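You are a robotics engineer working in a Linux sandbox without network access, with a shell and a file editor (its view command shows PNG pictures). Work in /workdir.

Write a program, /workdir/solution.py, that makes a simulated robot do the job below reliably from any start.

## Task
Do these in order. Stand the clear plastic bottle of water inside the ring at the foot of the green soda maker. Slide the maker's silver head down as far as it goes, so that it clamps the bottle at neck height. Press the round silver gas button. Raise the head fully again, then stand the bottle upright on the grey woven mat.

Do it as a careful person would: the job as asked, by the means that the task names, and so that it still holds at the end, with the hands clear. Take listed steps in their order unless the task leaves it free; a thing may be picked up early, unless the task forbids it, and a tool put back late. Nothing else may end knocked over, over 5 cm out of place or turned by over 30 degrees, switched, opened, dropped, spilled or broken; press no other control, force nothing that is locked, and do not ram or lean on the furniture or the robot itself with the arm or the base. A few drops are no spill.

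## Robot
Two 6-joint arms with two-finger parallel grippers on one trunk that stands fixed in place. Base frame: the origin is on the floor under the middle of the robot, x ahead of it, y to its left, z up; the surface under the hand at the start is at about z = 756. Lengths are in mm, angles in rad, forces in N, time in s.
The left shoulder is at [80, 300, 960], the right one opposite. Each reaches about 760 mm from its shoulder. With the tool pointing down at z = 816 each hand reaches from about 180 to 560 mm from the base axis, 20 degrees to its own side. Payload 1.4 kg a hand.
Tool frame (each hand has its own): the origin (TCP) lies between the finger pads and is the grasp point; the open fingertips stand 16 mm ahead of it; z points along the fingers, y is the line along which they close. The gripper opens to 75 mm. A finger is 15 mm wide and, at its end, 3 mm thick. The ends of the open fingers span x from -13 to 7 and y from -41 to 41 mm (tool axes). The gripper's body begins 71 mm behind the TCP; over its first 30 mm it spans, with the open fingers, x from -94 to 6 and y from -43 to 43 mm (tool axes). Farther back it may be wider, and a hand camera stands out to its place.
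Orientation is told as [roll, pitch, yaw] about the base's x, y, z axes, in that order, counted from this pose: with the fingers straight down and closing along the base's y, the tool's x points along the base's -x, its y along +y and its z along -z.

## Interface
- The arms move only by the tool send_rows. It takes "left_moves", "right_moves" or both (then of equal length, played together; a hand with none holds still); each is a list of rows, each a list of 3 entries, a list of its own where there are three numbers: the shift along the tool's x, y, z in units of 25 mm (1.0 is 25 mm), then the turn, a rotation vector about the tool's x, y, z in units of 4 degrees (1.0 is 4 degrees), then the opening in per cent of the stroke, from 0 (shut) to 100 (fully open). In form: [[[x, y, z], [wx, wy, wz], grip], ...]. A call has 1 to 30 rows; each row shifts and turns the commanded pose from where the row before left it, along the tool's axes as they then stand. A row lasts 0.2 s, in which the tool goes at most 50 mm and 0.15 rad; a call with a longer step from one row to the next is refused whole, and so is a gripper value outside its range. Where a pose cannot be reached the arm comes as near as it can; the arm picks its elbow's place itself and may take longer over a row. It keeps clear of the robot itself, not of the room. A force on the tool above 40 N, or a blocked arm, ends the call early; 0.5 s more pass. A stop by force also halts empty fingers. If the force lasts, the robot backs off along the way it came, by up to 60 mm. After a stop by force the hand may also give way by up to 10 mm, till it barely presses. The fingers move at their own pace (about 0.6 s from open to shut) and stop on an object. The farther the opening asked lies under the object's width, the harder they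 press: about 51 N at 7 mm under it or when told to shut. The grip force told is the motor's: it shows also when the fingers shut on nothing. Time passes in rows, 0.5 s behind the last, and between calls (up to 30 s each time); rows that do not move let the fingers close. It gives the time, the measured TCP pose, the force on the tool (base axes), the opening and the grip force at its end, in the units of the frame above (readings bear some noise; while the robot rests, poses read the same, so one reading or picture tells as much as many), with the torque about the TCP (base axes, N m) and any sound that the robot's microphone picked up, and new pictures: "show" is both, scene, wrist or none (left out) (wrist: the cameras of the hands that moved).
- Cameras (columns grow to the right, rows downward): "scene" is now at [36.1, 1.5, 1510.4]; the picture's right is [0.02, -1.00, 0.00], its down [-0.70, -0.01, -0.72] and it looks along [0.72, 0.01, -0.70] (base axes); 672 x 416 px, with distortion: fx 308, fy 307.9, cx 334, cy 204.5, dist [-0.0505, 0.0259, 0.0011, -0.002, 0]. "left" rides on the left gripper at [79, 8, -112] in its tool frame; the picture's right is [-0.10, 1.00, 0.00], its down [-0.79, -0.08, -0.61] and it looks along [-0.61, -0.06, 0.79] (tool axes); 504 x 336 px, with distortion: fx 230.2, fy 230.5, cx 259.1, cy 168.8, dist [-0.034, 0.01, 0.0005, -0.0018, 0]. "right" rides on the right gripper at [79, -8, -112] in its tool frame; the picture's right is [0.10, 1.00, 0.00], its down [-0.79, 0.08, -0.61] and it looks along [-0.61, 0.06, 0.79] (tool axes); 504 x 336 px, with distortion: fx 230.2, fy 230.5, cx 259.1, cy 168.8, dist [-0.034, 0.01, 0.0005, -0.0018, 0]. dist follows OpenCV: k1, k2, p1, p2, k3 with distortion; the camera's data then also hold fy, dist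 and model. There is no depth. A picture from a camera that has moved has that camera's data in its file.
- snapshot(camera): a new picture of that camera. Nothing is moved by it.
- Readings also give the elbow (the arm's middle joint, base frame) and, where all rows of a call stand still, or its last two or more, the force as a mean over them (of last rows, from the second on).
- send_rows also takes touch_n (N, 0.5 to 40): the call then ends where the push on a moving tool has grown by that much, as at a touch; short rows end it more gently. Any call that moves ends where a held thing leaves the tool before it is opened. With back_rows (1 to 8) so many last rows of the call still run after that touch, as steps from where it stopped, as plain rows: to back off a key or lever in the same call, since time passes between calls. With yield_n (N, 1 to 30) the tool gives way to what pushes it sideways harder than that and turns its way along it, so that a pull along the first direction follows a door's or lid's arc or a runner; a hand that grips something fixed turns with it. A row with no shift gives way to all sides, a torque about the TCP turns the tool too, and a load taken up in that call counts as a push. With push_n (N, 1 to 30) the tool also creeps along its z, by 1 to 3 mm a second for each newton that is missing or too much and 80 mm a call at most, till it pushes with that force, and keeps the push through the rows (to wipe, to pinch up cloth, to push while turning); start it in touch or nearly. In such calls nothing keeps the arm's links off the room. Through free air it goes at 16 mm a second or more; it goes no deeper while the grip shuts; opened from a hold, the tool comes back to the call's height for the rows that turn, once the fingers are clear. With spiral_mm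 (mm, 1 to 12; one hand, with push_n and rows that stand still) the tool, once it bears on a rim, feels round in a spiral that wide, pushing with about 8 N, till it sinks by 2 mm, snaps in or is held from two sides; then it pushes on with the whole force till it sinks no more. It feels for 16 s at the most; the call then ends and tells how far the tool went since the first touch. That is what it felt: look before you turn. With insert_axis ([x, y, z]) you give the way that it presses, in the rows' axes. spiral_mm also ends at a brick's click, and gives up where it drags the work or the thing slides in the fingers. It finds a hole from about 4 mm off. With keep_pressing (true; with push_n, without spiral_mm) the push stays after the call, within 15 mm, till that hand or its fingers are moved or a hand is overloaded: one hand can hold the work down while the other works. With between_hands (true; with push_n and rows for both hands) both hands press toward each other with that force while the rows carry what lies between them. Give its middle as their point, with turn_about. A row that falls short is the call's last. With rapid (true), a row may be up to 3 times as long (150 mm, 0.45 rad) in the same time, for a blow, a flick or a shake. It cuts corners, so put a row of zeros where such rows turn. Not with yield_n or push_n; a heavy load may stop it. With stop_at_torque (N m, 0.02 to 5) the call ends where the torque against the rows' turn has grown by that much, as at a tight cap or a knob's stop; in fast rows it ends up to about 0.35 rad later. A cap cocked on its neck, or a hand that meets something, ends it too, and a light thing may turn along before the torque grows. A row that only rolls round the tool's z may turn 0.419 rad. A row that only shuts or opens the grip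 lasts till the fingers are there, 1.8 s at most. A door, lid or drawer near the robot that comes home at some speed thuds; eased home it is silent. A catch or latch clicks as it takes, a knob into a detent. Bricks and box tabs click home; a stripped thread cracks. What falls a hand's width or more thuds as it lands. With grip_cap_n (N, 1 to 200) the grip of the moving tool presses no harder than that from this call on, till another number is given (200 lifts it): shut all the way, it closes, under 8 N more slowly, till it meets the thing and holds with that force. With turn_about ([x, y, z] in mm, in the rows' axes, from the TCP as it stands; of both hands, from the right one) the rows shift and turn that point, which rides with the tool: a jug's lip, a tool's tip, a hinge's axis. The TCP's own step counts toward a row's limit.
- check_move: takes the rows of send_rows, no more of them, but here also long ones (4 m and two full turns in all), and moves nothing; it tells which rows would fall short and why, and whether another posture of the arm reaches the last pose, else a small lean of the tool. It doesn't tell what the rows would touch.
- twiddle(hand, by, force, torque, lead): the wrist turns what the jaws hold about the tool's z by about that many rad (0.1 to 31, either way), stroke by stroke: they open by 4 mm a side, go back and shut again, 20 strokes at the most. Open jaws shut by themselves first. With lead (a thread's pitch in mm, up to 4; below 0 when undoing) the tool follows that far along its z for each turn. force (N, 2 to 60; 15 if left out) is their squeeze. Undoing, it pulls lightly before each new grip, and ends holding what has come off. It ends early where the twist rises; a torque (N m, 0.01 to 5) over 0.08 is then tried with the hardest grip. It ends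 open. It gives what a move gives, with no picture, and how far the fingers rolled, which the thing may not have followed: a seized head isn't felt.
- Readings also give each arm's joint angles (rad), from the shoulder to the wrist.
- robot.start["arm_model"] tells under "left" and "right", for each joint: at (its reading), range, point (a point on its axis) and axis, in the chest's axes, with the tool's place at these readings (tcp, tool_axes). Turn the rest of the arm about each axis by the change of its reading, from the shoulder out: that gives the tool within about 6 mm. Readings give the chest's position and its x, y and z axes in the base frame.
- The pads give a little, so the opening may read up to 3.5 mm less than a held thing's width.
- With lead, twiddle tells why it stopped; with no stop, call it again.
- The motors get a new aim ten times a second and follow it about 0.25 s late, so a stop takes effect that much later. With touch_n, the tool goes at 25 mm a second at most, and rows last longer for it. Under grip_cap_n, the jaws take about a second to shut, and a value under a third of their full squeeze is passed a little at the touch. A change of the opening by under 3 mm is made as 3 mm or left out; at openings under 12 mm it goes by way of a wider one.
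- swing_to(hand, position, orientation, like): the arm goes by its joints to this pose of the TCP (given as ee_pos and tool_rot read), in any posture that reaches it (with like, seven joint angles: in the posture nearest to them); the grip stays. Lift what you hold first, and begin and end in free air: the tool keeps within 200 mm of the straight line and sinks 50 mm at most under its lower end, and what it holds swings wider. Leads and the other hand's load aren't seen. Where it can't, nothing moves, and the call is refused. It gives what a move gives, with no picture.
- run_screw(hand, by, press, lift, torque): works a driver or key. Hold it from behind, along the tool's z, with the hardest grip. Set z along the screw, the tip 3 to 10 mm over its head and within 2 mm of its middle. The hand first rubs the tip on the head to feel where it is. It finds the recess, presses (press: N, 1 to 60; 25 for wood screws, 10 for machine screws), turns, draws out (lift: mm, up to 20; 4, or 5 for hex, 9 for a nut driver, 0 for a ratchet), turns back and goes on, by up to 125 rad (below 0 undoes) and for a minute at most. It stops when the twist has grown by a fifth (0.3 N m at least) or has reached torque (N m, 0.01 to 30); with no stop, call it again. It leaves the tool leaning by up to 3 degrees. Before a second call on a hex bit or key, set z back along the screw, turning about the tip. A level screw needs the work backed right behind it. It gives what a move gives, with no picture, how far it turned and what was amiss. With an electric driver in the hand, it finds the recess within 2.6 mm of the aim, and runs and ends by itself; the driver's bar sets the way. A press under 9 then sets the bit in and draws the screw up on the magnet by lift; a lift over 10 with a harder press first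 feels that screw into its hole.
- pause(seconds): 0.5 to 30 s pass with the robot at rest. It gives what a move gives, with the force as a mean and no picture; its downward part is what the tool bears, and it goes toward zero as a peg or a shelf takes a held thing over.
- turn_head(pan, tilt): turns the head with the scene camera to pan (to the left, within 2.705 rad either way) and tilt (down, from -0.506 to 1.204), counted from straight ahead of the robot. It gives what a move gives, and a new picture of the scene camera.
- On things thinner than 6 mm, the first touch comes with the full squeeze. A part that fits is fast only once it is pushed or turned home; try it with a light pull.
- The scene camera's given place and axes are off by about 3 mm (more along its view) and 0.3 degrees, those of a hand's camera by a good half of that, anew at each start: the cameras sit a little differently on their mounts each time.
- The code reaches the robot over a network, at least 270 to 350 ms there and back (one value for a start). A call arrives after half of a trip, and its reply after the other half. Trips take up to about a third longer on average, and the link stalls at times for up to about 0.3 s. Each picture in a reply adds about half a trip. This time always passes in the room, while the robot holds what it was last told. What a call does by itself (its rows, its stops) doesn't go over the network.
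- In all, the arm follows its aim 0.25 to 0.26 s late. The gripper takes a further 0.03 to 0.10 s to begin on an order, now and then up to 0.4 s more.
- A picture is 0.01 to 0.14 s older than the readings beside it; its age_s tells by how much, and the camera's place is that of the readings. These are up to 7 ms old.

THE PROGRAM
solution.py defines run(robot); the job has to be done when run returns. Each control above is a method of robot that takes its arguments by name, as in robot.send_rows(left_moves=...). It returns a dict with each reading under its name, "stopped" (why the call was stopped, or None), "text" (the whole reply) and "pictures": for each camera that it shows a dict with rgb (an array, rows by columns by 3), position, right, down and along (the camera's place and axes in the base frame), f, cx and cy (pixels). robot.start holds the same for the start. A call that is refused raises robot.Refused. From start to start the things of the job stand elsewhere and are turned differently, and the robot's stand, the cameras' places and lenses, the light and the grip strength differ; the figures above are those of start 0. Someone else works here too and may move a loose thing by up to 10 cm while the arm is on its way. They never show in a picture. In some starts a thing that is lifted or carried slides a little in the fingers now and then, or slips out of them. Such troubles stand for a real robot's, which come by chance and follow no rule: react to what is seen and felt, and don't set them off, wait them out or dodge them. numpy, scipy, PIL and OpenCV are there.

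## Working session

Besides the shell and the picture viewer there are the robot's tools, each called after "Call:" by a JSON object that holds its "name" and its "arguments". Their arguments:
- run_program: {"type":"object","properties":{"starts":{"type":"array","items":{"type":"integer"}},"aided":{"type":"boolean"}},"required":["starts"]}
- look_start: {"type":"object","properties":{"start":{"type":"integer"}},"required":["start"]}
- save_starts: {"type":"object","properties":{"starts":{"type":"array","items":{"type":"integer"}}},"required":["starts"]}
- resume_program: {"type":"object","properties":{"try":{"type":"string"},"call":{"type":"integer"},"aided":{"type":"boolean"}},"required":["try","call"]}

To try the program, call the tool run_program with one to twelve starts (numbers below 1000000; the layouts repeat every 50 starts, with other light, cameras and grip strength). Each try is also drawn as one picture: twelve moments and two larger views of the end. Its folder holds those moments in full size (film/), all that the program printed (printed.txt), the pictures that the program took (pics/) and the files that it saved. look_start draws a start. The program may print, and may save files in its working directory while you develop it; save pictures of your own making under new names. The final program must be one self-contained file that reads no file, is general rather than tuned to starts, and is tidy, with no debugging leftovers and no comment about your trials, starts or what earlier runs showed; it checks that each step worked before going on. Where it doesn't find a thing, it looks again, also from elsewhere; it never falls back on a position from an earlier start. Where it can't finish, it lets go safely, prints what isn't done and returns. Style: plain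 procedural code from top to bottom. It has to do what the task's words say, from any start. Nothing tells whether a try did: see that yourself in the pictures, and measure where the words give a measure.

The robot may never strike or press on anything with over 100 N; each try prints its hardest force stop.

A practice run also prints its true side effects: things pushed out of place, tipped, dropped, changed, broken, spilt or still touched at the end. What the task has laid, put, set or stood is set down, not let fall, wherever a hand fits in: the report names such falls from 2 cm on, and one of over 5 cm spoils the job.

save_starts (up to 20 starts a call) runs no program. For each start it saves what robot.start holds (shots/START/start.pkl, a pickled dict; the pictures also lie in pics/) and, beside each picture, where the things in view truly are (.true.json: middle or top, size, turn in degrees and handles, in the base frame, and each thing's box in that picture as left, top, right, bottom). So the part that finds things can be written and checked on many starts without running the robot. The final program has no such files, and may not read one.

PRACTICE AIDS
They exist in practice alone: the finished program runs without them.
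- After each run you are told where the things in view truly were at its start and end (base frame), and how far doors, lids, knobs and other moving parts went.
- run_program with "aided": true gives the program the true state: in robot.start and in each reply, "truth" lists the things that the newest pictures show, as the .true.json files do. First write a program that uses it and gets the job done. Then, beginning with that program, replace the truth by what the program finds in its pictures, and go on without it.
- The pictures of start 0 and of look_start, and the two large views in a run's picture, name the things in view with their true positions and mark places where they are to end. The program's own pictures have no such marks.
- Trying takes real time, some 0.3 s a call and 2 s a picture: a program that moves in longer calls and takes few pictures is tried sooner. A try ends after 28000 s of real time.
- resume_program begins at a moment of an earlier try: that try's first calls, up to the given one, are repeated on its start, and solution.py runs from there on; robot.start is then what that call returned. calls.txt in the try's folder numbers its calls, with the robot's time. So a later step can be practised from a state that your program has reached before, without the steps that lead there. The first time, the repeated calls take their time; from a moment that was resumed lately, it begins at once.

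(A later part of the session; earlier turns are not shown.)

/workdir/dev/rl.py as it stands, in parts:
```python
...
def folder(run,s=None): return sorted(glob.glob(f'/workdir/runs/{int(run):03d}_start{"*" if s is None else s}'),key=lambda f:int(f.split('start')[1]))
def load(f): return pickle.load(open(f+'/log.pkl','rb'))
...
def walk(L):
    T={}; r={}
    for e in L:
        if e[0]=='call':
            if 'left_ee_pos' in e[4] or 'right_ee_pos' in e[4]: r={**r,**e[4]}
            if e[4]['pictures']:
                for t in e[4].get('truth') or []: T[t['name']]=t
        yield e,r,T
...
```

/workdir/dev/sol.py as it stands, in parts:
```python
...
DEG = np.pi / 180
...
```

Call:
{"name": "run_program", "arguments": {"starts": [560017,650017,660067,670000,680003,690004,700006,710007,720008,730009,740010,750013]}}

```text
start 560017: the program ran to its end; ended at 310 s after 160 calls; force stops 0; side effects: none; picture: runs/042_start560017/film.png
truly, at the start (base frame, mm): soda bottle middle [448.0, 69.0, 869.0], turned -93.0 degrees; soda maker bottle seat top [412.0, 313.0, 777.0], turned -45.0 degrees; soda maker head middle [421.0, 322.0, 1084.0], slid to 0.8 (shut 0.0, open 58.0); soda maker gas button middle [495.0, 396.0, 1151.0], slid to -0.0 (shut 0.0, open 3.0); woven table mat middle [174.0, 541.0, 758.0], its own corners [[116.0, 825.0, 758.0], [-109.0, 581.0, 760.0], [229.0, 267.0, 758.0], [453.0, 511.0, 759.0]], 100% lying open; soda maker middle [449.0, 350.0, 952.0], turned -45.0 degrees
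truly, at the end (base frame, mm): soda bottle middle [305.0, 478.0, 870.0], turned -92.0 degrees; soda maker bottle seat top [412.0, 311.0, 777.0], turned -45.0 degrees; soda maker head middle [421.0, 321.0, 1084.0], slid to 0.1 (shut 0.0, open 58.0); soda maker gas button middle [495.0, 396.0, 1151.0], slid to -0.0 (shut 0.0, open 3.0); woven table mat middle [174.0, 541.0, 758.0], its own corners [[116.0, 825.0, 758.0], [-109.0, 581.0, 760.0], [229.0, 267.0, 758.0], [453.0, 511.0, 759.0]], 100% lying open; soda maker middle [449.0, 349.0, 952.0], turned -45.0 degrees
truly, parts that move: soda maker head slides from 0 (shut) to 58 (open) mm: 0.8 at the start, 0 to 58 on the way, 0.1 at the end; soda maker gas button slides from 0 (shut) to 3 (open) mm: -0 at the start, -0 to 3 on the way, -0 at the end
Done: the water is fizzed and the bottle stands on the mat.

start 650017: the program ran to its end; ended at 325 s after 162 calls; force stops 0; side effects: none; picture: runs/042_start650017/film.png
truly, at the start (base frame, mm): soda bottle middle [448.0, 69.0, 869.0], turned -93.0 degrees; soda maker bottle seat top [412.0, 313.0, 777.0], turned -45.0 degrees; soda maker head middle [421.0, 322.0, 1084.0], slid to 0.8 (shut 0.0, open 58.0); soda maker gas button middle [495.0, 396.0, 1151.0], slid to -0.0 (shut 0.0, open 3.0); woven table mat middle [174.0, 541.0, 758.0], its own corners [[116.0, 825.0, 758.0], [-109.0, 581.0, 760.0], [229.0, 267.0, 758.0], [453.0, 511.0, 759.0]], 100% lying open; soda maker middle [449.0, 350.0, 952.0], turned -45.0 degrees
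truly, at the end (base frame, mm): soda bottle middle [332.0, 500.0, 870.0], turned -73.0 degrees; soda maker bottle seat top [411.0, 313.0, 777.0], turned -45.0 degrees; soda maker head middle [420.0, 322.0, 1084.0], slid to 0.1 (shut 0.0, open 58.0); soda maker gas button middle [495.0, 396.0, 1151.0], slid to -0.0 (shut 0.0, open 3.0); woven table mat middle [174.0, 541.0, 758.0], its own corners [[116.0, 825.0, 758.0], [-109.0, 581.0, 760.0], [229.0, 267.0, 758.0], [453.0, 511.0, 759.0]], 100% lying open; soda maker middle [448.0, 350.0, 952.0], turned -45.0 degrees
truly, parts that move: soda maker head slides from 0 (shut) to 58 (open) mm: 0.8 at the start, 0 to 58 on the way, 0.1 at the end; soda maker gas button slides from 0 (shut) to 3 (open) mm: -0 at the start, -0 to 3 on the way, -0 at the end
Done: the water is fizzed and the bottle stands on the mat.

start 660067: the program ran to its end; ended at 340 s after 165 calls; force stops 0; side effects: none; picture: runs/042_start660067/film.png
truly, at the start (base frame, mm): soda bottle middle [448.0, 69.0, 869.0], turned -93.0 degrees; soda maker bottle seat top [412.0, 313.0, 777.0], turned -45.0 degrees; soda maker head middle [421.0, 322.0, 1084.0], slid to 0.8 (shut 0.0, open 58.0); soda maker gas button middle [495.0, 396.0, 1151.0], slid to -0.0 (shut 0.0, open 3.0); woven table mat middle [174.0, 541.0, 758.0], its own corners [[116.0, 825.0, 758.0], [-109.0, 581.0, 760.0], [229.0, 267.0, 758.0], [453.0, 511.0, 759.0]], 100% lying open; soda maker middle [449.0, 350.0, 952.0], turned -45.0 degrees
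truly, at the end (base frame, mm): soda bottle middle [321.0, 474.0, 870.0], turned -96.0 degrees; soda maker bottle seat top [411.0, 313.0, 777.0], turned -45.0 degrees; soda maker head middle [421.0, 322.0, 1084.0], slid to 0.2 (shut 0.0, open 58.0); soda maker gas button middle [495.0, 396.0, 1151.0], slid to -0.0 (shut 0.0, open 3.0); woven table mat middle [174.0, 541.0, 758.0], its own corners [[116.0, 825.0, 758.0], [-109.0, 581.0, 760.0], [229.0, 267.0, 758.0], [453.0, 511.0, 759.0]], 100% lying open; soda maker middle [449.0, 350.0, 952.0], turned -45.0 degrees
truly, parts that move: soda maker head slides from 0 (shut) to 58 (open) mm: 0.8 at the start, 0 to 58 on the way, 0.2 at the end; soda maker gas button slides from 0 (shut) to 3 (open) mm: -0 at the start, -0 to 3 on the way, -0 at the end
Done: the water is fizzed and the bottle stands on the mat.

start 670000: the program ran to its end; ended at 293 s after 144 calls; force stops 0; side effects: none; picture: runs/042_start670000/film.png
truly, at the start (base frame, mm): soda bottle middle [468.0, -289.0, 869.0], turned 89.0 degrees; soda maker bottle seat top [512.0, -70.0, 777.0], turned -90.0 degrees; soda maker head middle [525.0, -70.0, 1084.0], slid to 0.8 (shut 0.0, open 58.0); soda maker gas button middle [630.0, -70.0, 1151.0], slid to -0.0 (shut 0.0, open 3.0); woven table mat middle [505.0, 260.0, 758.0], its own corners [[665.0, 502.0, 758.0], [334.0, 488.0, 760.0], [351.0, 27.0, 758.0], [682.0, 41.0, 759.0]], 100% lying open; soda maker middle [565.0, -70.0, 952.0], turned -90.0 degrees
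truly, at the end (base frame, mm): soda bottle middle [493.0, 262.0, 870.0], turned 159.0 degrees; soda maker bottle seat top [512.0, -70.0, 777.0], turned -90.0 degrees; soda maker head middle [525.0, -70.0, 1084.0], slid to 0.2 (shut 0.0, open 58.0); soda maker gas button middle [630.0, -70.0, 1151.0], slid to -0.0 (shut 0.0, open 3.0); woven table mat middle [505.0, 260.0, 758.0], its own corners [[665.0, 502.0, 758.0], [334.0, 488.0, 760.0], [351.0, 27.0, 758.0], [682.0, 41.0, 759.0]], 100% lying open
truly, parts that move: soda maker head slides from 0 (shut) to 58 (open) mm: 0.8 at the start, 0 to 58 on the way, 0.2 at the end; soda maker gas button slides from 0 (shut) to 3 (open) mm: -0 at the start, -0 to 3 on the way, -0 at the end
Done: the water is fizzed and the bottle stands on the mat.

start 680003: the program ran to its end; ended at 349 s after 173 calls; force stops 0; side effects: none; picture: runs/042_start680003/film.png
truly, at the start (base frame, mm): soda bottle middle [501.0, -236.0, 869.0], turned -40.0 degrees; soda maker bottle seat top [562.0, -20.0, 777.0], turned -90.0 degrees; soda maker head middle [575.0, -20.0, 1084.0], slid to 0.8 (shut 0.0, open 58.0); soda maker gas button middle [680.0, -20.0, 1151.0], slid to -0.0 (shut 0.0, open 3.0); woven table mat middle [555.0, 310.0, 758.0], its own corners [[715.0, 552.0, 758.0], [384.0, 538.0, 760.0], [401.0, 77.0, 758.0], [732.0, 91.0, 759.0]], 100% lying open; soda maker middle [615.0, -20.0, 952.0], turned -90.0 degrees
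truly, at the end (base frame, mm): soda bottle middle [552.0, 319.0, 870.0], turned 33.0 degrees; soda maker bottle seat top [561.0, -21.0, 777.0], turned -90.0 degrees; soda maker head middle [574.0, -21.0, 1084.0], slid to 0.1 (shut 0.0, open 58.0); soda maker gas button middle [679.0, -20.0, 1151.0], slid to -0.0 (shut 0.0, open 3.0); woven table mat middle [555.0, 310.0, 758.0], its own corners [[715.0, 552.0, 758.0], [384.0, 538.0, 760.0], [401.0, 77.0, 758.0], [732.0, 91.0, 759.0]], 100% lying open
truly, parts that move: soda maker head slides from 0 (shut) to 58 (open) mm: 0.8 at the start, 0 to 58 on the way, 0.1 at the end; soda maker gas button slides from 0 (shut) to 3 (open) mm: -0 at the start, -0 to 3 on the way, -0 at the end
Trouble, trying to stand the bottle on the mat: the bottle has left the fingers
Done: the water is fizzed and the bottle stands on the mat.

start 690004: the program ran to its end; ended at 378 s after 193 calls; force stops 0; side effects: none; picture: runs/042_start690004/film.png
truly, at the start (base frame, mm): soda bottle middle [451.0, -257.0, 869.0], turned -144.0 degrees; soda maker bottle seat top [512.0, -120.0, 777.0], turned -90.0 degrees; soda maker head middle [525.0, -120.0, 1084.0], slid to 0.8 (shut 0.0, open 58.0); soda maker gas button middle [630.0, -120.0, 1151.0], slid to -0.0 (shut 0.0, open 3.0); woven table mat middle [505.0, 210.0, 758.0], its own corners [[665.0, 452.0, 758.0], [334.0, 438.0, 760.0], [351.0, -23.0, 758.0], [682.0, -9.0, 759.0]], 100% lying open; soda maker middle [565.0, -120.0, 952.0], turned -90.0 degrees
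truly, at the end (base frame, mm): soda bottle middle [515.0, 204.0, 870.0], turned -91.0 degrees; soda maker bottle seat top [512.0, -120.0, 777.0], turned -90.0 degrees; soda maker head middle [524.0, -120.0, 1084.0], slid to 0.1 (shut 0.0, open 58.0); soda maker gas button middle [630.0, -120.0, 1151.0], slid to -0.0 (shut 0.0, open 3.0); woven table mat middle [505.0, 210.0, 758.0], its own corners [[665.0, 452.0, 758.0], [334.0, 438.0, 760.0], [351.0, -23.0, 758.0], [682.0, -9.0, 759.0]], 100% lying open
truly, parts that move: soda maker head slides from 0 (shut) to 58 (open) mm: 0.8 at the start, -0 to 58 on the way, 0.1 at the end; soda maker gas button slides from 0 (shut) to 3 (open) mm: -0 at the start, -0 to 2.9 on the way, -0 at the end
Trouble, trying to stand the bottle in the ring: the bottle has left the fingers
Trouble, trying to stand the bottle on the mat: the bottle has left the fingers
Done: the water is fizzed and the bottle stands on the mat.

start 700006: the program ran to its end; ended at 289 s after 141 calls; force stops 0; side effects: none; picture: runs/042_start700006/film.png
truly, at the start (base frame, mm): soda bottle middle [418.0, -278.0, 869.0], turned 65.0 degrees; soda maker bottle seat top [512.0, -70.0, 777.0], turned -90.0 degrees; soda maker head middle [525.0, -70.0, 1084.0], slid to 0.8 (shut 0.0, open 58.0); soda maker gas button middle [630.0, -70.0, 1151.0], slid to -0.0 (shut 0.0, open 3.0); woven table mat middle [505.0, 260.0, 758.0], its own corners [[665.0, 502.0, 758.0], [334.0, 488.0, 760.0], [351.0, 27.0, 758.0], [682.0, 41.0, 759.0]], 100% lying open; soda maker middle [565.0, -70.0, 952.0], turned -90.0 degrees
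truly, at the end (base frame, mm): soda bottle middle [550.0, 150.0, 870.0], turned 123.0 degrees; soda maker bottle seat top [512.0, -70.0, 777.0], turned -90.0 degrees; soda maker head middle [525.0, -70.0, 1084.0], slid to 0.2 (shut 0.0, open 58.0); soda maker gas button middle [630.0, -70.0, 1151.0], slid to -0.0 (shut 0.0, open 3.0); woven table mat middle [505.0, 260.0, 758.0], its own corners [[665.0, 502.0, 758.0], [334.0, 488.0, 760.0], [351.0, 27.0, 758.0], [682.0, 41.0, 759.0]], 100% lying open
truly, parts that move: soda maker head slides from 0 (shut) to 58 (open) mm: 0.8 at the start, 0 to 58 on the way, 0.2 at the end; soda maker gas button slides from 0 (shut) to 3 (open) mm: -0 at the start, -0 to 3 on the way, -0 at the end
Done: the water is fizzed and the bottle stands on the mat.

start 710007: the program ran to its end; ended at 329 s after 152 calls; force stops 0; side effects: none; picture: runs/042_start710007/film.png
truly, at the start (base frame, mm): soda bottle middle [475.0, -296.0, 869.0], turned 93.0 degrees; soda maker bottle seat top [512.0, -70.0, 777.0], turned -90.0 degrees; soda maker head middle [525.0, -70.0, 1084.0], slid to 0.8 (shut 0.0, open 58.0); soda maker gas button middle [630.0, -70.0, 1151.0], slid to -0.0 (shut 0.0, open 3.0); woven table mat middle [505.0, 260.0, 758.0], its own corners [[665.0, 502.0, 758.0], [334.0, 488.0, 760.0], [351.0, 27.0, 758.0], [682.0, 41.0, 759.0]], 100% lying open; soda maker middle [565.0, -70.0, 952.0], turned -90.0 degrees
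truly, at the end (base frame, mm): soda bottle middle [491.0, 271.0, 870.0], turned 150.0 degrees; soda maker bottle seat top [512.0, -70.0, 777.0], turned -90.0 degrees; soda maker head middle [525.0, -70.0, 1084.0], slid to 0.2 (shut 0.0, open 58.0); soda maker gas button middle [630.0, -70.0, 1151.0], slid to -0.0 (shut 0.0, open 3.0); woven table mat middle [505.0, 260.0, 758.0], its own corners [[665.0, 502.0, 758.0], [334.0, 488.0, 760.0], [351.0, 27.0, 758.0], [682.0, 41.0, 759.0]], 100% lying open
truly, parts that move: soda maker head slides from 0 (shut) to 58 (open) mm: 0.8 at the start, 0 to 58 on the way, 0.2 at the end; soda maker gas button slides from 0 (shut) to 3 (open) mm: -0 at the start, -0 to 3 on the way, -0 at the end
Done: the water is fizzed and the bottle stands on the mat.

start 720008: the program ran to its end; ended at 323 s after 156 calls; force stops 0; side effects: none; picture: runs/042_start720008/film.png
truly, at the start (base frame, mm): soda bottle middle [384.0, -243.0, 869.0], turned 112.0 degrees; soda maker bottle seat top [512.0, -20.0, 777.0], turned -90.0 degrees; soda maker head middle [525.0, -20.0, 1084.0], slid to 0.8 (shut 0.0, open 58.0); soda maker gas button middle [630.0, -20.0, 1151.0], slid to -0.0 (shut 0.0, open 3.0); woven table mat middle [505.0, 310.0, 758.0], its own corners [[665.0, 552.0, 758.0], [334.0, 538.0, 760.0], [351.0, 77.0, 758.0], [682.0, 91.0, 759.0]], 100% lying open; soda maker middle [565.0, -20.0, 952.0], turned -90.0 degrees
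truly, at the end (base frame, mm): soda bottle middle [543.0, 292.0, 870.0], turned -179.0 degrees; soda maker bottle seat top [512.0, -21.0, 777.0], turned -90.0 degrees; soda maker head middle [525.0, -21.0, 1084.0], slid to 0.1 (shut 0.0, open 58.0); soda maker gas button middle [630.0, -20.0, 1151.0], slid to -0.0 (shut 0.0, open 3.0); woven table mat middle [505.0, 310.0, 758.0], its own corners [[665.0, 552.0, 758.0], [334.0, 538.0, 760.0], [351.0, 77.0, 758.0], [682.0, 91.0, 759.0]], 100% lying open
truly, parts that move: soda maker head slides from 0 (shut) to 58 (open) mm: 0.8 at the start, 0 to 58 on the way, 0.1 at the end; soda maker gas button slides from 0 (shut) to 3 (open) mm: -0 at the start, -0 to 3 on the way, -0 at the end
Done: the water is fizzed and the bottle stands on the mat.

start 730009: the program ran to its end; ended at 298 s after 152 calls; force stops 0; side effects: none; picture: runs/042_start730009/film.png
truly, at the start (base frame, mm): soda bottle middle [450.0, -309.0, 869.0], turned 179.0 degrees; soda maker bottle seat top [562.0, -70.0, 777.0], turned -90.0 degrees; soda maker head middle [575.0, -70.0, 1084.0], slid to 0.8 (shut 0.0, open 58.0); soda maker gas button middle [680.0, -70.0, 1151.0], slid to -0.0 (shut 0.0, open 3.0); woven table mat middle [555.0, 260.0, 758.0], its own corners [[715.0, 502.0, 758.0], [384.0, 488.0, 760.0], [401.0, 27.0, 758.0], [732.0, 41.0, 759.0]], 100% lying open
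truly, at the end (base frame, mm): soda bottle middle [548.0, 249.0, 870.0], turned -107.0 degrees; soda maker bottle seat top [562.0, -70.0, 777.0], turned -90.0 degrees; soda maker head middle [575.0, -70.0, 1084.0], slid to 0.2 (shut 0.0, open 58.0); soda maker gas button middle [680.0, -70.0, 1151.0], slid to -0.0 (shut 0.0, open 3.0); woven table mat middle [555.0, 260.0, 758.0], its own corners [[715.0, 502.0, 758.0], [384.0, 488.0, 760.0], [401.0, 27.0, 758.0], [732.0, 41.0, 759.0]], 100% lying open
truly, parts that move: soda maker head slides from 0 (shut) to 58 (open) mm: 0.8 at the start, 0 to 58 on the way, 0.2 at the end; soda maker gas button slides from 0 (shut) to 3 (open) mm: -0 at the start, -0 to 3 on the way, -0 at the end
Done: the water is fizzed and the bottle stands on the mat.

start 740010: the program ran to its end; ended at 292 s after 147 calls; force stops 0; side effects: none; picture: runs/042_start740010/film.png
truly, at the start (base frame, mm): soda bottle middle [465.0, -213.0, 869.0], turned 12.0 degrees; soda maker bottle seat top [512.0, -20.0, 777.0], turned -90.0 degrees; soda maker head middle [525.0, -20.0, 1084.0], slid to 0.8 (shut 0.0, open 58.0); soda maker gas button middle [630.0, -20.0, 1151.0], slid to -0.0 (shut 0.0, open 3.0); woven table mat middle [505.0, 310.0, 758.0], its own corners [[665.0, 552.0, 758.0], [334.0, 538.0, 760.0], [351.0, 77.0, 758.0], [682.0, 91.0, 759.0]], 100% lying open; soda maker middle [565.0, -20.0, 952.0], turned -90.0 degrees
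truly, at the end (base frame, mm): soda bottle middle [475.0, 305.0, 870.0], turned 75.0 degrees; soda maker bottle seat top [512.0, -20.0, 777.0], turned -90.0 degrees; soda maker head middle [525.0, -20.0, 1084.0], slid to 0.2 (shut 0.0, open 58.0); soda maker gas button middle [630.0, -20.0, 1151.0], slid to -0.0 (shut 0.0, open 3.0); woven table mat middle [506.0, 310.0, 758.0], its own corners [[666.0, 552.0, 758.0], [334.0, 538.0, 760.0], [351.0, 77.0, 758.0], [682.0, 91.0, 759.0]], 100% lying open
truly, parts that move: soda maker head slides from 0 (shut) to 58 (open) mm: 0.8 at the start, 0 to 58 on the way, 0.2 at the end; soda maker gas button slides from 0 (shut) to 3 (open) mm: -0 at the start, -0 to 3 on the way, -0 at the end
Done: the water is fizzed and the bottle stands on the mat.

start 750013: the program ran to its end; ended at 312 s after 145 calls; force stops 0; side effects: none; picture: runs/042_start750013/film.png
truly, at the start (base frame, mm): soda bottle middle [402.0, -261.0, 869.0], turned -151.0 degrees; soda maker bottle seat top [512.0, -70.0, 777.0], turned -90.0 degrees; soda maker head middle [525.0, -70.0, 1084.0], slid to 0.8 (shut 0.0, open 58.0); soda maker gas button middle [630.0, -70.0, 1151.0], slid to -0.0 (shut 0.0, open 3.0); woven table mat middle [505.0, 260.0, 758.0], its own corners [[665.0, 502.0, 758.0], [334.0, 488.0, 760.0], [351.0, 27.0, 758.0], [682.0, 41.0, 759.0]], 100% lying open; soda maker middle [565.0, -70.0, 952.0], turned -90.0 degrees
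truly, at the end (base frame, mm): soda bottle middle [542.0, 216.0, 870.0], turned -85.0 degrees; soda maker bottle seat top [512.0, -70.0, 777.0], turned -90.0 degrees; soda maker head middle [525.0, -70.0, 1084.0], slid to 0.2 (shut 0.0, open 58.0); soda maker gas button middle [630.0, -70.0, 1151.0], slid to -0.0 (shut 0.0, open 3.0); woven table mat middle [505.0, 260.0, 758.0], its own corners [[665.0, 502.0, 758.0], [334.0, 488.0, 760.0], [351.0, 27.0, 758.0], [682.0, 41.0, 759.0]], 100% lying open
truly, parts that move: soda maker head slides from 0 (shut) to 58 (open) mm: 0.8 at the start, 0 to 58 on the way, 0.2 at the end; soda maker gas button slides from 0 (shut) to 3 (open) mm: -0 at the start, -0 to 3 on the way, -0 at the end
Done: the water is fizzed and the bottle stands on the mat.
```

```bash
cd /workdir/dev; cat > scan.py <<'E'
import os
from rl import *
for run in sys.argv[1:]:
  for f in folder(run):
    L=load(f); o=[]; last=None; sh={}; rings=0; fmax=0; pushes={}; step=''; cost=0
    for e,r,T in walk(L):
        if e[0]=='call':
            if e[4].get('stopped') and not step.startswith(('slide','raise','press')): o.append(f"{e[1]}:stop[{e[4]['stopped'].split(': ')[-1][:22]}]")
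            for h in('left','right'):
                if h+'_ft_force' in e[4]: fmax=max(fmax,np.linalg.norm(e[4][h+'_ft_force']))
            continue
        _,k,tag,a,m=e
        if tag=='step': step=m['name']
        if tag=='trouble': o.append(f"{k}:TROUBLE[{m['text'][:30]}]")
        if tag in('maker','ring','seated'):
            if last is not None and np.linalg.norm(m['maker']['seat']-last['seat'])>4: o.append(f"{k}:jump{np.linalg.norm(m['maker']['seat']-last['seat']):.0f}")
            last=m['maker']
            if m['score']<0.33: o.append(f"{k}:{tag}{m['score']:.2f}")
        if tag=='ring':
            rings+=1
            if m['bscore']<0.36: o.append(f"{k}:ringb{m['bscore']:.2f}")
        if tag=='seated':
            d=np.linalg.norm(m['foot']-m['maker']['seat']); t=np.linalg.norm(m['axis'][:2])/DEG
            if d>7 or t>1.4: o.append(f"{k}:seated{d:.0f}/{t:.1f}")
        if tag=='sight':
            if not m['ok'] or (m['foot'] is None and m['score']<0.33) or (m['foot'] is not None and m['bscore']<0.28): o.append(f"{k}:sight{'' if m['ok'] else 'FAIL'}{m['score']:.2f}/{m['bscore']:.2f}")
        if tag=='hold' and (m['score']<0.25 or abs(m['slid'][2])>5): o.append(f"{k}:hold{m['score']:.2f}/{m['slid'][2]:.0f}")
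        if tag=='plan' and len(m['rest'])!=2 and m['cost']>9: o.append(f"{k}:cost{m['cost']:.0f}")
        if tag=='push': pushes[step[:5]]=f"{m['force']}{'c' if m['clicked'] else ''}"
        if tag=='mat' and step.endswith('mat') and m['woven']<0.97: o.append(f"{k}:woven{m['woven']:.2f}")
        if tag=='bottle' and m['foot'] is None and not(a): pass
    print(f.split('start')[1].rjust(6),f'r{rings} F{fmax:.0f}',*pushes.values(),*o)
E
python scan.py 40 41 42
```

```text
420012 r4 F14 21c 15c 30c
430018 r5 F16 21c 15c 30c 131:stop[the held thing left th] 131:TROUBLE[the bottle has left the finger]
440029 r6 F29 21c 15c 33c 44:ringb0.35
450017 r16 F12 24c 15c 33c
460045 r6 F14 21c 15c 30c
470042 r5 F14 15c 15c 24c
480001 r3 F14 21c 15c 30c 32:hold0.25/1 35:stop[the arm was blocked; t]
490036 r11 F15 12c 15c 18c
500002 r6 F11 21c 15c 27c 21:sight0.29/0.27
510014 r4 F11 19:sightFAIL0.26/0.20 21:sight0.27/0.23 23:sight0.23/0.23 23:TROUBLE[the hand's camera can't confir] 39:sightFAIL0.24/0.17 41:sight0.24/0.22 43:sight0.22/0.23 43:TROUBLE[the hand's camera can't confir] 59:sightFAIL0.26/0.20 61:sight0.28/0.22 63:sight0.24/0.25 63:TROUBLE[the hand's camera can't confir] 91:ringb0.24 91:TROUBLE[the bottle or the ring is not ] 124:ringb0.27 126:ringb0.27 128:ringb0.21 128:TROUBLE[the bottle or the ring is not ]
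520032 r4 F14 21c 15c 30c
530011 r4 F15 21c 15c 30c
510014 r4 F12 24c 15c 36c 19:sightFAIL0.25/0.20 21:sightFAIL0.25/0.19 23:sightFAIL0.25/0.19 23:TROUBLE[the hand's camera can't confir] 52:ringb0.29 96:sight0.32/0.00
540014 r4 F14 21c 15c 30c 19:sight0.26/0.26 28:hold0.25/-1
550029 r5 F14 12c 15c 21c 2:stop[the arm was blocked; t] 2:TROUBLE[stopped in row 7 (right hand):] 44:ringb0.36
560017 r5 F11 12c 15c 18c 28:jump520 28:maker0.31 35:ring0.25 35:TROUBLE[the bottle or the ring is not ] 46:jump520 46:maker0.19 47:cost16 50:cost13 149:cost9
570012 r4 F16 12c 15c 21c 27:hold0.24/3 31:hold0.22/3 50:sight0.31/0.00
580018 r5 F12 12c 15c 18c 123:stop[the held thing left th] 123:TROUBLE[the bottle has left the finger]
590044 r6 F17 18c 15c 27c 19:sightFAIL0.28/0.24 21:sightFAIL0.28/0.24 23:sightFAIL0.28/0.24 23:TROUBLE[the hand's camera can't confir]
600023 r6 F15 12c 15c 18c
610032 r4 F11 24c 15c 30c 19:sight0.29/0.27
620005 r5 F11 21c 15c 27c 19:sight0.30/0.28
630027 r5 F15 12c 15c 18c
640033 r6 F15 24c 15c 33c 129:hold0.52/5 134:hold0.44/6
560017 r12 F11 12c 15c 18c 27:maker0.31
650017 r10 F12 15c 15c 21c 27:maker0.30 130:cost11
660067 r10 F11 21c 15c 30c 27:maker0.29 133:cost11
670000 r5 F13 15c 15c 24c
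680003 r5 F17 15c 15c 24c 50:sight0.31/0.00 125:stop[the held thing left th] 125:TROUBLE[the bottle has left the finger]
690004 r3 F13 15c 15c 18c 25:stop[the held thing left th] 25:TROUBLE[the bottle has left the finger] 142:stop[the held thing left th] 142:TROUBLE[the bottle has left the finger]
700006 r6 F13 12c 15c 18c
710007 r4 F14 21c 15c 30c 49:sight0.33/0.00
720008 r6 F15 24c 15c 30c 52:sight0.31/0.00
730009 r6 F14 15c 15c 24c
740010 r5 F17 18c 15c 24c
750013 r4 F15 18c 15c 24c 48:sight0.28/0.00
```

Call:
{"name": "run_program", "arguments": {"starts": [760015,770016,780019,790020,800021,810022,820024,830025,840026,850028,860030,870031]}}

```text
start 760015: the program ran to its end; ended at 314 s after 147 calls; force stops 0; side effects: none; picture: runs/043_start760015/film.png
truly, at the start (base frame, mm): soda bottle middle [429.0, -175.0, 869.0], turned -13.0 degrees; soda maker bottle seat top [562.0, -70.0, 777.0], turned -90.0 degrees; soda maker head middle [575.0, -70.0, 1084.0], slid to 0.8 (shut 0.0, open 58.0); soda maker gas button middle [680.0, -70.0, 1151.0], slid to -0.0 (shut 0.0, open 3.0); woven table mat middle [555.0, 260.0, 758.0], its own corners [[715.0, 502.0, 758.0], [384.0, 488.0, 760.0], [401.0, 27.0, 758.0], [732.0, 41.0, 759.0]], 100% lying open; soda maker middle [615.0, -70.0, 952.0], turned -90.0 degrees
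truly, at the end (base frame, mm): soda bottle middle [525.0, 272.0, 870.0], turned 49.0 degrees; soda maker bottle seat top [562.0, -70.0, 777.0], turned -90.0 degrees; soda maker head middle [575.0, -70.0, 1084.0], slid to 0.1 (shut 0.0, open 58.0); soda maker gas button middle [680.0, -70.0, 1151.0], slid to -0.0 (shut 0.0, open 3.0); woven table mat middle [555.0, 260.0, 758.0], its own corners [[715.0, 502.0, 758.0], [384.0, 488.0, 760.0], [401.0, 27.0, 758.0], [732.0, 41.0, 759.0]], 100% lying open
truly, parts that move: soda maker head slides from 0 (shut) to 58 (open) mm: 0.8 at the start, 0 to 58 on the way, 0.1 at the end; soda maker gas button slides from 0 (shut) to 3 (open) mm: -0 at the start, -0 to 3 on the way, -0 at the end
Done: the water is fizzed and the bottle stands on the mat.

start 770016: the program ran to its end; ended at 365 s after 176 calls; force stops 0; side effects: none; picture: runs/043_start770016/film.png
truly, at the start (base frame, mm): soda bottle middle [422.0, -209.0, 869.0], turned -1.0 degrees; soda maker bottle seat top [562.0, -70.0, 777.0], turned -90.0 degrees; soda maker head middle [575.0, -70.0, 1084.0], slid to 0.8 (shut 0.0, open 58.0); soda maker gas button middle [680.0, -70.0, 1151.0], slid to -0.0 (shut 0.0, open 3.0); woven table mat middle [555.0, 260.0, 758.0], its own corners [[715.0, 502.0, 758.0], [384.0, 488.0, 760.0], [401.0, 27.0, 758.0], [732.0, 41.0, 759.0]], 100% lying open; soda maker middle [615.0, -70.0, 952.0], turned -90.0 degrees
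truly, at the end (base frame, mm): soda bottle middle [539.0, 245.0, 870.0], turned 72.0 degrees; soda maker bottle seat top [562.0, -70.0, 777.0], turned -90.0 degrees; soda maker head middle [575.0, -70.0, 1084.0], slid to 0.1 (shut 0.0, open 58.0); soda maker gas button middle [680.0, -70.0, 1151.0], slid to -0.0 (shut 0.0, open 3.0); woven table mat middle [555.0, 260.0, 758.0], its own corners [[715.0, 502.0, 758.0], [384.0, 488.0, 760.0], [401.0, 27.0, 758.0], [732.0, 41.0, 759.0]], 100% lying open
truly, parts that move: soda maker head slides from 0 (shut) to 58 (open) mm: 0.8 at the start, -0 to 58 on the way, 0.1 at the end; soda maker gas button slides from 0 (shut) to 3 (open) mm: -0 at the start, -0 to 3 on the way, -0 at the end
Trouble, trying to stand the bottle in the ring: stopped in row 7 (right hand): the held thing left the tool; the commanded pose is now the measured one
Done: the water is fizzed and the bottle stands on the mat.

start 780019: the program ran to its end; ended at 333 s after 151 calls; force stops 0; side effects: none; picture: runs/043_start780019/film.png
truly, at the start (base frame, mm): soda bottle middle [446.0, -343.0, 869.0], turned -96.0 degrees; soda maker bottle seat top [512.0, -120.0, 777.0], turned -90.0 degrees; soda maker head middle [525.0, -120.0, 1084.0], slid to 0.8 (shut 0.0, open 58.0); soda maker gas button middle [630.0, -120.0, 1151.0], slid to -0.0 (shut 0.0, open 3.0); woven table mat middle [505.0, 210.0, 758.0], its own corners [[665.0, 452.0, 758.0], [334.0, 438.0, 760.0], [351.0, -23.0, 758.0], [682.0, -9.0, 759.0]], 100% lying open
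truly, at the end (base frame, mm): soda bottle middle [526.0, 189.0, 870.0], turned -17.0 degrees; soda maker bottle seat top [512.0, -121.0, 777.0], turned -90.0 degrees; soda maker head middle [525.0, -121.0, 1084.0], slid to 0.1 (shut 0.0, open 58.0); soda maker gas button middle [630.0, -120.0, 1151.0], slid to -0.0 (shut 0.0, open 3.0); woven table mat middle [505.0, 210.0, 758.0], its own corners [[665.0, 452.0, 758.0], [334.0, 438.0, 760.0], [351.0, -23.0, 758.0], [682.0, -9.0, 759.0]], 100% lying open
truly, parts that move: soda maker head slides from 0 (shut) to 58 (open) mm: 0.8 at the start, 0 to 58 on the way, 0.1 at the end; soda maker gas button slides from 0 (shut) to 3 (open) mm: -0 at the start, -0 to 3 on the way, -0 at the end
Done: the water is fizzed and the bottle stands on the mat.

start 790020: the program ran to its end; ended at 298 s after 142 calls; force stops 0; side effects: none; picture: runs/043_start790020/film.png
truly, at the start (base frame, mm): soda bottle middle [461.0, -269.0, 869.0], turned 149.0 degrees; soda maker bottle seat top [512.0, -70.0, 777.0], turned -90.0 degrees; soda maker head middle [525.0, -70.0, 1084.0], slid to 0.8 (shut 0.0, open 58.0); soda maker gas button middle [630.0, -70.0, 1151.0], slid to -0.0 (shut 0.0, open 3.0); woven table mat middle [505.0, 260.0, 758.0], its own corners [[665.0, 502.0, 758.0], [334.0, 488.0, 760.0], [351.0, 27.0, 758.0], [682.0, 41.0, 759.0]], 100% lying open; soda maker middle [565.0, -70.0, 952.0], turned -90.0 degrees
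truly, at the end (base frame, mm): soda bottle middle [511.0, 233.0, 870.0], turned -149.0 degrees; soda maker bottle seat top [512.0, -70.0, 777.0], turned -90.0 degrees; soda maker head middle [525.0, -70.0, 1084.0], slid to 0.2 (shut 0.0, open 58.0); soda maker gas button middle [630.0, -70.0, 1151.0], slid to -0.0 (shut 0.0, open 3.0); woven table mat middle [505.0, 260.0, 758.0], its own corners [[665.0, 502.0, 758.0], [334.0, 488.0, 760.0], [351.0, 27.0, 758.0], [682.0, 41.0, 759.0]], 100% lying open
truly, parts that move: soda maker head slides from 0 (shut) to 58 (open) mm: 0.8 at the start, 0 to 58 on the way, 0.2 at the end; soda maker gas button slides from 0 (shut) to 3 (open) mm: -0 at the start, -0 to 3 on the way, -0 at the end
Done: the water is fizzed and the bottle stands on the mat.

start 800021: the program ran to its end; ended at 300 s after 140 calls; force stops 0; side effects: none; picture: runs/043_start800021/film.png
truly, at the start (base frame, mm): soda bottle middle [386.0, -286.0, 869.0], turned -99.0 degrees; soda maker bottle seat top [512.0, -70.0, 777.0], turned -90.0 degrees; soda maker head middle [525.0, -70.0, 1084.0], slid to 0.8 (shut 0.0, open 58.0); soda maker gas button middle [630.0, -70.0, 1151.0], slid to -0.0 (shut 0.0, open 3.0); woven table mat middle [505.0, 260.0, 758.0], its own corners [[665.0, 502.0, 758.0], [334.0, 488.0, 760.0], [351.0, 27.0, 758.0], [682.0, 41.0, 759.0]], 100% lying open; soda maker middle [565.0, -70.0, 952.0], turned -90.0 degrees
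truly, at the end (base frame, mm): soda bottle middle [539.0, 238.0, 870.0], turned -31.0 degrees; soda maker bottle seat top [512.0, -70.0, 777.0], turned -90.0 degrees; soda maker head middle [525.0, -70.0, 1084.0], slid to 0.2 (shut 0.0, open 58.0); soda maker gas button middle [630.0, -70.0, 1151.0], slid to -0.0 (shut 0.0, open 3.0); woven table mat middle [505.0, 260.0, 758.0], its own corners [[665.0, 502.0, 758.0], [334.0, 488.0, 760.0], [351.0, 27.0, 758.0], [682.0, 41.0, 759.0]], 100% lying open
truly, parts that move: soda maker head slides from 0 (shut) to 58 (open) mm: 0.8 at the start, 0 to 58 on the way, 0.2 at the end; soda maker gas button slides from 0 (shut) to 3 (open) mm: -0 at the start, -0 to 3 on the way, -0 at the end
Done: the water is fizzed and the bottle stands on the mat.

start 810022: the program ran to its end; ended at 321 s after 147 calls; force stops 0; side effects: none; picture: runs/043_start810022/film.png
truly, at the start (base frame, mm): soda bottle middle [436.0, -323.0, 869.0], turned 64.0 degrees; soda maker bottle seat top [512.0, -70.0, 777.0], turned -90.0 degrees; soda maker head middle [525.0, -70.0, 1084.0], slid to 0.8 (shut 0.0, open 58.0); soda maker gas button middle [630.0, -70.0, 1151.0], slid to -0.0 (shut 0.0, open 3.0); woven table mat middle [505.0, 260.0, 758.0], its own corners [[665.0, 502.0, 758.0], [334.0, 488.0, 760.0], [351.0, 27.0, 758.0], [682.0, 41.0, 759.0]], 100% lying open; soda maker middle [565.0, -70.0, 952.0], turned -90.0 degrees
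truly, at the end (base frame, mm): soda bottle middle [484.0, 263.0, 870.0], turned 132.0 degrees; soda maker bottle seat top [512.0, -70.0, 777.0], turned -90.0 degrees; soda maker head middle [525.0, -70.0, 1084.0], slid to 0.2 (shut 0.0, open 58.0); soda maker gas button middle [630.0, -70.0, 1151.0], slid to -0.0 (shut 0.0, open 3.0); woven table mat middle [505.0, 260.0, 758.0], its own corners [[665.0, 502.0, 758.0], [334.0, 488.0, 760.0], [351.0, 27.0, 758.0], [682.0, 41.0, 759.0]], 100% lying open
truly, parts that move: soda maker head slides from 0 (shut) to 58 (open) mm: 0.8 at the start, 0 to 58 on the way, 0.2 at the end; soda maker gas button slides from 0 (shut) to 3 (open) mm: -0 at the start, -0 to 3 on the way, -0 at the end
Done: the water is fizzed and the bottle stands on the mat.

start 820024: the program ran to its end; ended at 283 s after 137 calls; force stops 0; side effects: none; picture: runs/043_start820024/film.png
truly, at the start (base frame, mm): soda bottle middle [403.0, -242.0, 869.0], turned 144.0 degrees; soda maker bottle seat top [512.0, -70.0, 777.0], turned -90.0 degrees; soda maker head middle [525.0, -70.0, 1084.0], slid to 0.8 (shut 0.0, open 58.0); soda maker gas button middle [630.0, -70.0, 1151.0], slid to -0.0 (shut 0.0, open 3.0); woven table mat middle [505.0, 260.0, 758.0], its own corners [[665.0, 502.0, 758.0], [334.0, 488.0, 760.0], [351.0, 27.0, 758.0], [682.0, 41.0, 759.0]], 100% lying open; soda maker middle [565.0, -70.0, 952.0], turned -90.0 degrees
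truly, at the end (base frame, mm): soda bottle middle [527.0, 256.0, 870.0], turned -160.0 degrees; soda maker bottle seat top [512.0, -70.0, 777.0], turned -90.0 degrees; soda maker head middle [525.0, -70.0, 1084.0], slid to 0.2 (shut 0.0, open 58.0); soda maker gas button middle [630.0, -70.0, 1151.0], slid to -0.0 (shut 0.0, open 3.0); woven table mat middle [505.0, 260.0, 758.0], its own corners [[665.0, 502.0, 758.0], [334.0, 488.0, 760.0], [351.0, 27.0, 758.0], [682.0, 41.0, 759.0]], 100% lying open
truly, parts that move: soda maker head slides from 0 (shut) to 58 (open) mm: 0.8 at the start, 0 to 58 on the way, 0.2 at the end; soda maker gas button slides from 0 (shut) to 3 (open) mm: -0 at the start, -0 to 3 on the way, -0 at the end
Done: the water is fizzed and the bottle stands on the mat.

start 830025: the program ran to its end; ended at 288 s after 141 calls; force stops 0; side effects: none; picture: runs/043_start830025/film.png
truly, at the start (base frame, mm): soda bottle middle [439.0, -270.0, 869.0], turned 140.0 degrees; soda maker bottle seat top [512.0, -70.0, 777.0], turned -90.0 degrees; soda maker head middle [525.0, -70.0, 1084.0], slid to 0.8 (shut 0.0, open 58.0); soda maker gas button middle [630.0, -70.0, 1151.0], slid to -0.0 (shut 0.0, open 3.0); woven table mat middle [505.0, 260.0, 758.0], its own corners [[665.0, 502.0, 758.0], [334.0, 488.0, 760.0], [351.0, 27.0, 758.0], [682.0, 41.0, 759.0]], 100% lying open; soda maker middle [565.0, -70.0, 952.0], turned -90.0 degrees
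truly, at the end (base frame, mm): soda bottle middle [543.0, 190.0, 870.0], turned -157.0 degrees; soda maker bottle seat top [512.0, -70.0, 777.0], turned -90.0 degrees; soda maker head middle [525.0, -70.0, 1084.0], slid to 0.2 (shut 0.0, open 58.0); soda maker gas button middle [630.0, -70.0, 1151.0], slid to -0.0 (shut 0.0, open 3.0); woven table mat middle [505.0, 260.0, 758.0], its own corners [[665.0, 502.0, 758.0], [334.0, 488.0, 760.0], [351.0, 27.0, 758.0], [682.0, 41.0, 759.0]], 100% lying open
truly, parts that move: soda maker head slides from 0 (shut) to 58 (open) mm: 0.8 at the start, 0 to 58 on the way, 0.2 at the end; soda maker gas button slides from 0 (shut) to 3 (open) mm: -0 at the start, -0 to 3 on the way, -0 at the end
Done: the water is fizzed and the bottle stands on the mat.

start 840026: the program ran to its end; ended at 305 s after 149 calls; force stops 0; side effects: none; picture: runs/043_start840026/film.png
truly, at the start (base frame, mm): soda bottle middle [387.0, -162.0, 869.0], turned 161.0 degrees; soda maker bottle seat top [512.0, -70.0, 777.0], turned -90.0 degrees; soda maker head middle [525.0, -70.0, 1084.0], slid to 0.8 (shut 0.0, open 58.0); soda maker gas button middle [630.0, -70.0, 1151.0], slid to -0.0 (shut 0.0, open 3.0); woven table mat middle [505.0, 260.0, 758.0], its own corners [[665.0, 502.0, 758.0], [334.0, 488.0, 760.0], [351.0, 27.0, 758.0], [682.0, 41.0, 759.0]], 100% lying open; soda maker middle [565.0, -70.0, 952.0], turned -90.0 degrees
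truly, at the end (base frame, mm): soda bottle middle [530.0, 134.0, 870.0], turned -171.0 degrees; soda maker bottle seat top [512.0, -70.0, 777.0], turned -90.0 degrees; soda maker head middle [525.0, -70.0, 1084.0], slid to 0.2 (shut 0.0, open 58.0); soda maker gas button middle [630.0, -70.0, 1151.0], slid to -0.0 (shut 0.0, open 3.0); woven table mat middle [505.0, 260.0, 758.0], its own corners [[665.0, 502.0, 758.0], [334.0, 488.0, 760.0], [351.0, 27.0, 758.0], [682.0, 41.0, 759.0]], 100% lying open
truly, parts that move: soda maker head slides from 0 (shut) to 58 (open) mm: 0.8 at the start, 0 to 58 on the way, 0.2 at the end; soda maker gas button slides from 0 (shut) to 3 (open) mm: -0 at the start, -0 to 3 on the way, -0 at the end
Done: the water is fizzed and the bottle stands on the mat.

start 850028: the program ran to its end; ended at 350 s after 170 calls; force stops 0; side effects: none; picture: runs/043_start850028/film.png
truly, at the start (base frame, mm): soda bottle middle [456.0, -270.0, 869.0], turned 165.0 degrees; soda maker bottle seat top [512.0, -20.0, 777.0], turned -90.0 degrees; soda maker head middle [525.0, -20.0, 1084.0], slid to 0.8 (shut 0.0, open 58.0); soda maker gas button middle [630.0, -20.0, 1151.0], slid to -0.0 (shut 0.0, open 3.0); woven table mat middle [505.0, 310.0, 758.0], its own corners [[665.0, 552.0, 758.0], [334.0, 538.0, 760.0], [351.0, 77.0, 758.0], [682.0, 91.0, 759.0]], 100% lying open; soda maker middle [565.0, -20.0, 952.0], turned -90.0 degrees
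truly, at the end (base frame, mm): soda bottle middle [514.0, 299.0, 870.0], turned -112.0 degrees; soda maker bottle seat top [512.0, -20.0, 777.0], turned -90.0 degrees; soda maker head middle [525.0, -20.0, 1084.0], slid to 0.2 (shut 0.0, open 58.0); soda maker gas button middle [630.0, -20.0, 1151.0], slid to -0.0 (shut 0.0, open 3.0); woven table mat middle [505.0, 310.0, 758.0], its own corners [[665.0, 552.0, 758.0], [334.0, 538.0, 760.0], [351.0, 77.0, 758.0], [682.0, 91.0, 759.0]], 100% lying open
truly, parts that move: soda maker head slides from 0 (shut) to 58 (open) mm: 0.8 at the start, 0 to 58 on the way, 0.2 at the end; soda maker gas button slides from 0 (shut) to 3 (open) mm: -0 at the start, -0 to 3 on the way, -0 at the end
Trouble, trying to stand the bottle in the ring: stopped in row 10 (right hand): the held thing left the tool; the commanded pose is now the measured one
Done: the water is fizzed and the bottle stands on the mat.

start 860030: the program ran to its end; ended at 293 s after 145 calls; force stops 0; side effects: none; picture: runs/043_start860030/film.png
truly, at the start (base frame, mm): soda bottle middle [511.0, -218.0, 869.0], turned 107.0 degrees; soda maker bottle seat top [562.0, -70.0, 777.0], turned -90.0 degrees; soda maker head middle [575.0, -70.0, 1084.0], slid to 0.8 (shut 0.0, open 58.0); soda maker gas button middle [680.0, -70.0, 1151.0], slid to -0.0 (shut 0.0, open 3.0); woven table mat middle [555.0, 260.0, 758.0], its own corners [[715.0, 502.0, 758.0], [384.0, 488.0, 760.0], [401.0, 27.0, 758.0], [732.0, 41.0, 759.0]], 100% lying open; soda maker middle [615.0, -70.0, 952.0], turned -90.0 degrees
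truly, at the end (base frame, mm): soda bottle middle [558.0, 226.0, 870.0], turned 166.0 degrees; soda maker bottle seat top [562.0, -70.0, 777.0], turned -90.0 degrees; soda maker head middle [575.0, -70.0, 1084.0], slid to 0.4 (shut 0.0, open 58.0); soda maker gas button middle [680.0, -70.0, 1151.0], slid to -0.0 (shut 0.0, open 3.0); woven table mat middle [555.0, 260.0, 758.0], its own corners [[715.0, 502.0, 758.0], [384.0, 488.0, 760.0], [401.0, 27.0, 758.0], [732.0, 41.0, 759.0]], 100% lying open
truly, parts that move: soda maker head slides from 0 (shut) to 58 (open) mm: 0.8 at the start, 0 to 58 on the way, 0.4 at the end; soda maker gas button slides from 0 (shut) to 3 (open) mm: -0 at the start, -0 to 3 on the way, -0 at the end
Done: the water is fizzed and the bottle stands on the mat.

start 870031: the program ran to its end; ended at 478 s after 230 calls; force stops 0; side effects: none; picture: runs/043_start870031/film.png
truly, at the start (base frame, mm): soda bottle middle [425.0, -247.0, 869.0], turned 166.0 degrees; soda maker bottle seat top [512.0, -120.0, 777.0], turned -90.0 degrees; soda maker head middle [525.0, -120.0, 1084.0], slid to 0.8 (shut 0.0, open 58.0); soda maker gas button middle [630.0, -120.0, 1151.0], slid to -0.0 (shut 0.0, open 3.0); woven table mat middle [505.0, 210.0, 758.0], its own corners [[665.0, 452.0, 758.0], [334.0, 438.0, 760.0], [351.0, -23.0, 758.0], [682.0, -9.0, 759.0]], 100% lying open; soda maker middle [565.0, -120.0, 952.0], turned -90.0 degrees
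truly, at the end (base frame, mm): soda bottle middle [512.0, -112.0, 892.0], turned -163.0 degrees; soda maker head middle [525.0, -120.0, 1084.0], slid to 0.2 (shut 0.0, open 58.0); soda maker gas button middle [630.0, -120.0, 1151.0], slid to -0.0 (shut 0.0, open 3.0); woven table mat middle [505.0, 210.0, 758.0], its own corners [[665.0, 452.0, 758.0], [334.0, 438.0, 760.0], [351.0, -23.0, 758.0], [682.0, -9.0, 759.0]], 100% lying open
truly, parts that move: soda maker head slides from 0 (shut) to 58 (open) mm: 0.8 at the start, 0 to 58 on the way, 0.2 at the end; soda maker gas button slides from 0 (shut) to 3 (open) mm: -0 at the start, -0 to 3 on the way, -0 at the end
Trouble, trying to stand the bottle on the mat: the bottle has left the fingers
Trouble, trying to stand the bottle on the mat: the hand's camera can't confirm where the hand is
Trouble, trying to stand the bottle on the mat: the hand's camera can't confirm where the hand is
Trouble, trying to stand the bottle on the mat: the hand's camera can't confirm where the hand is
Trouble, trying to stand the bottle on the mat: the hand's camera can't confirm where the hand is
Not done: stand the bottle on the mat
```

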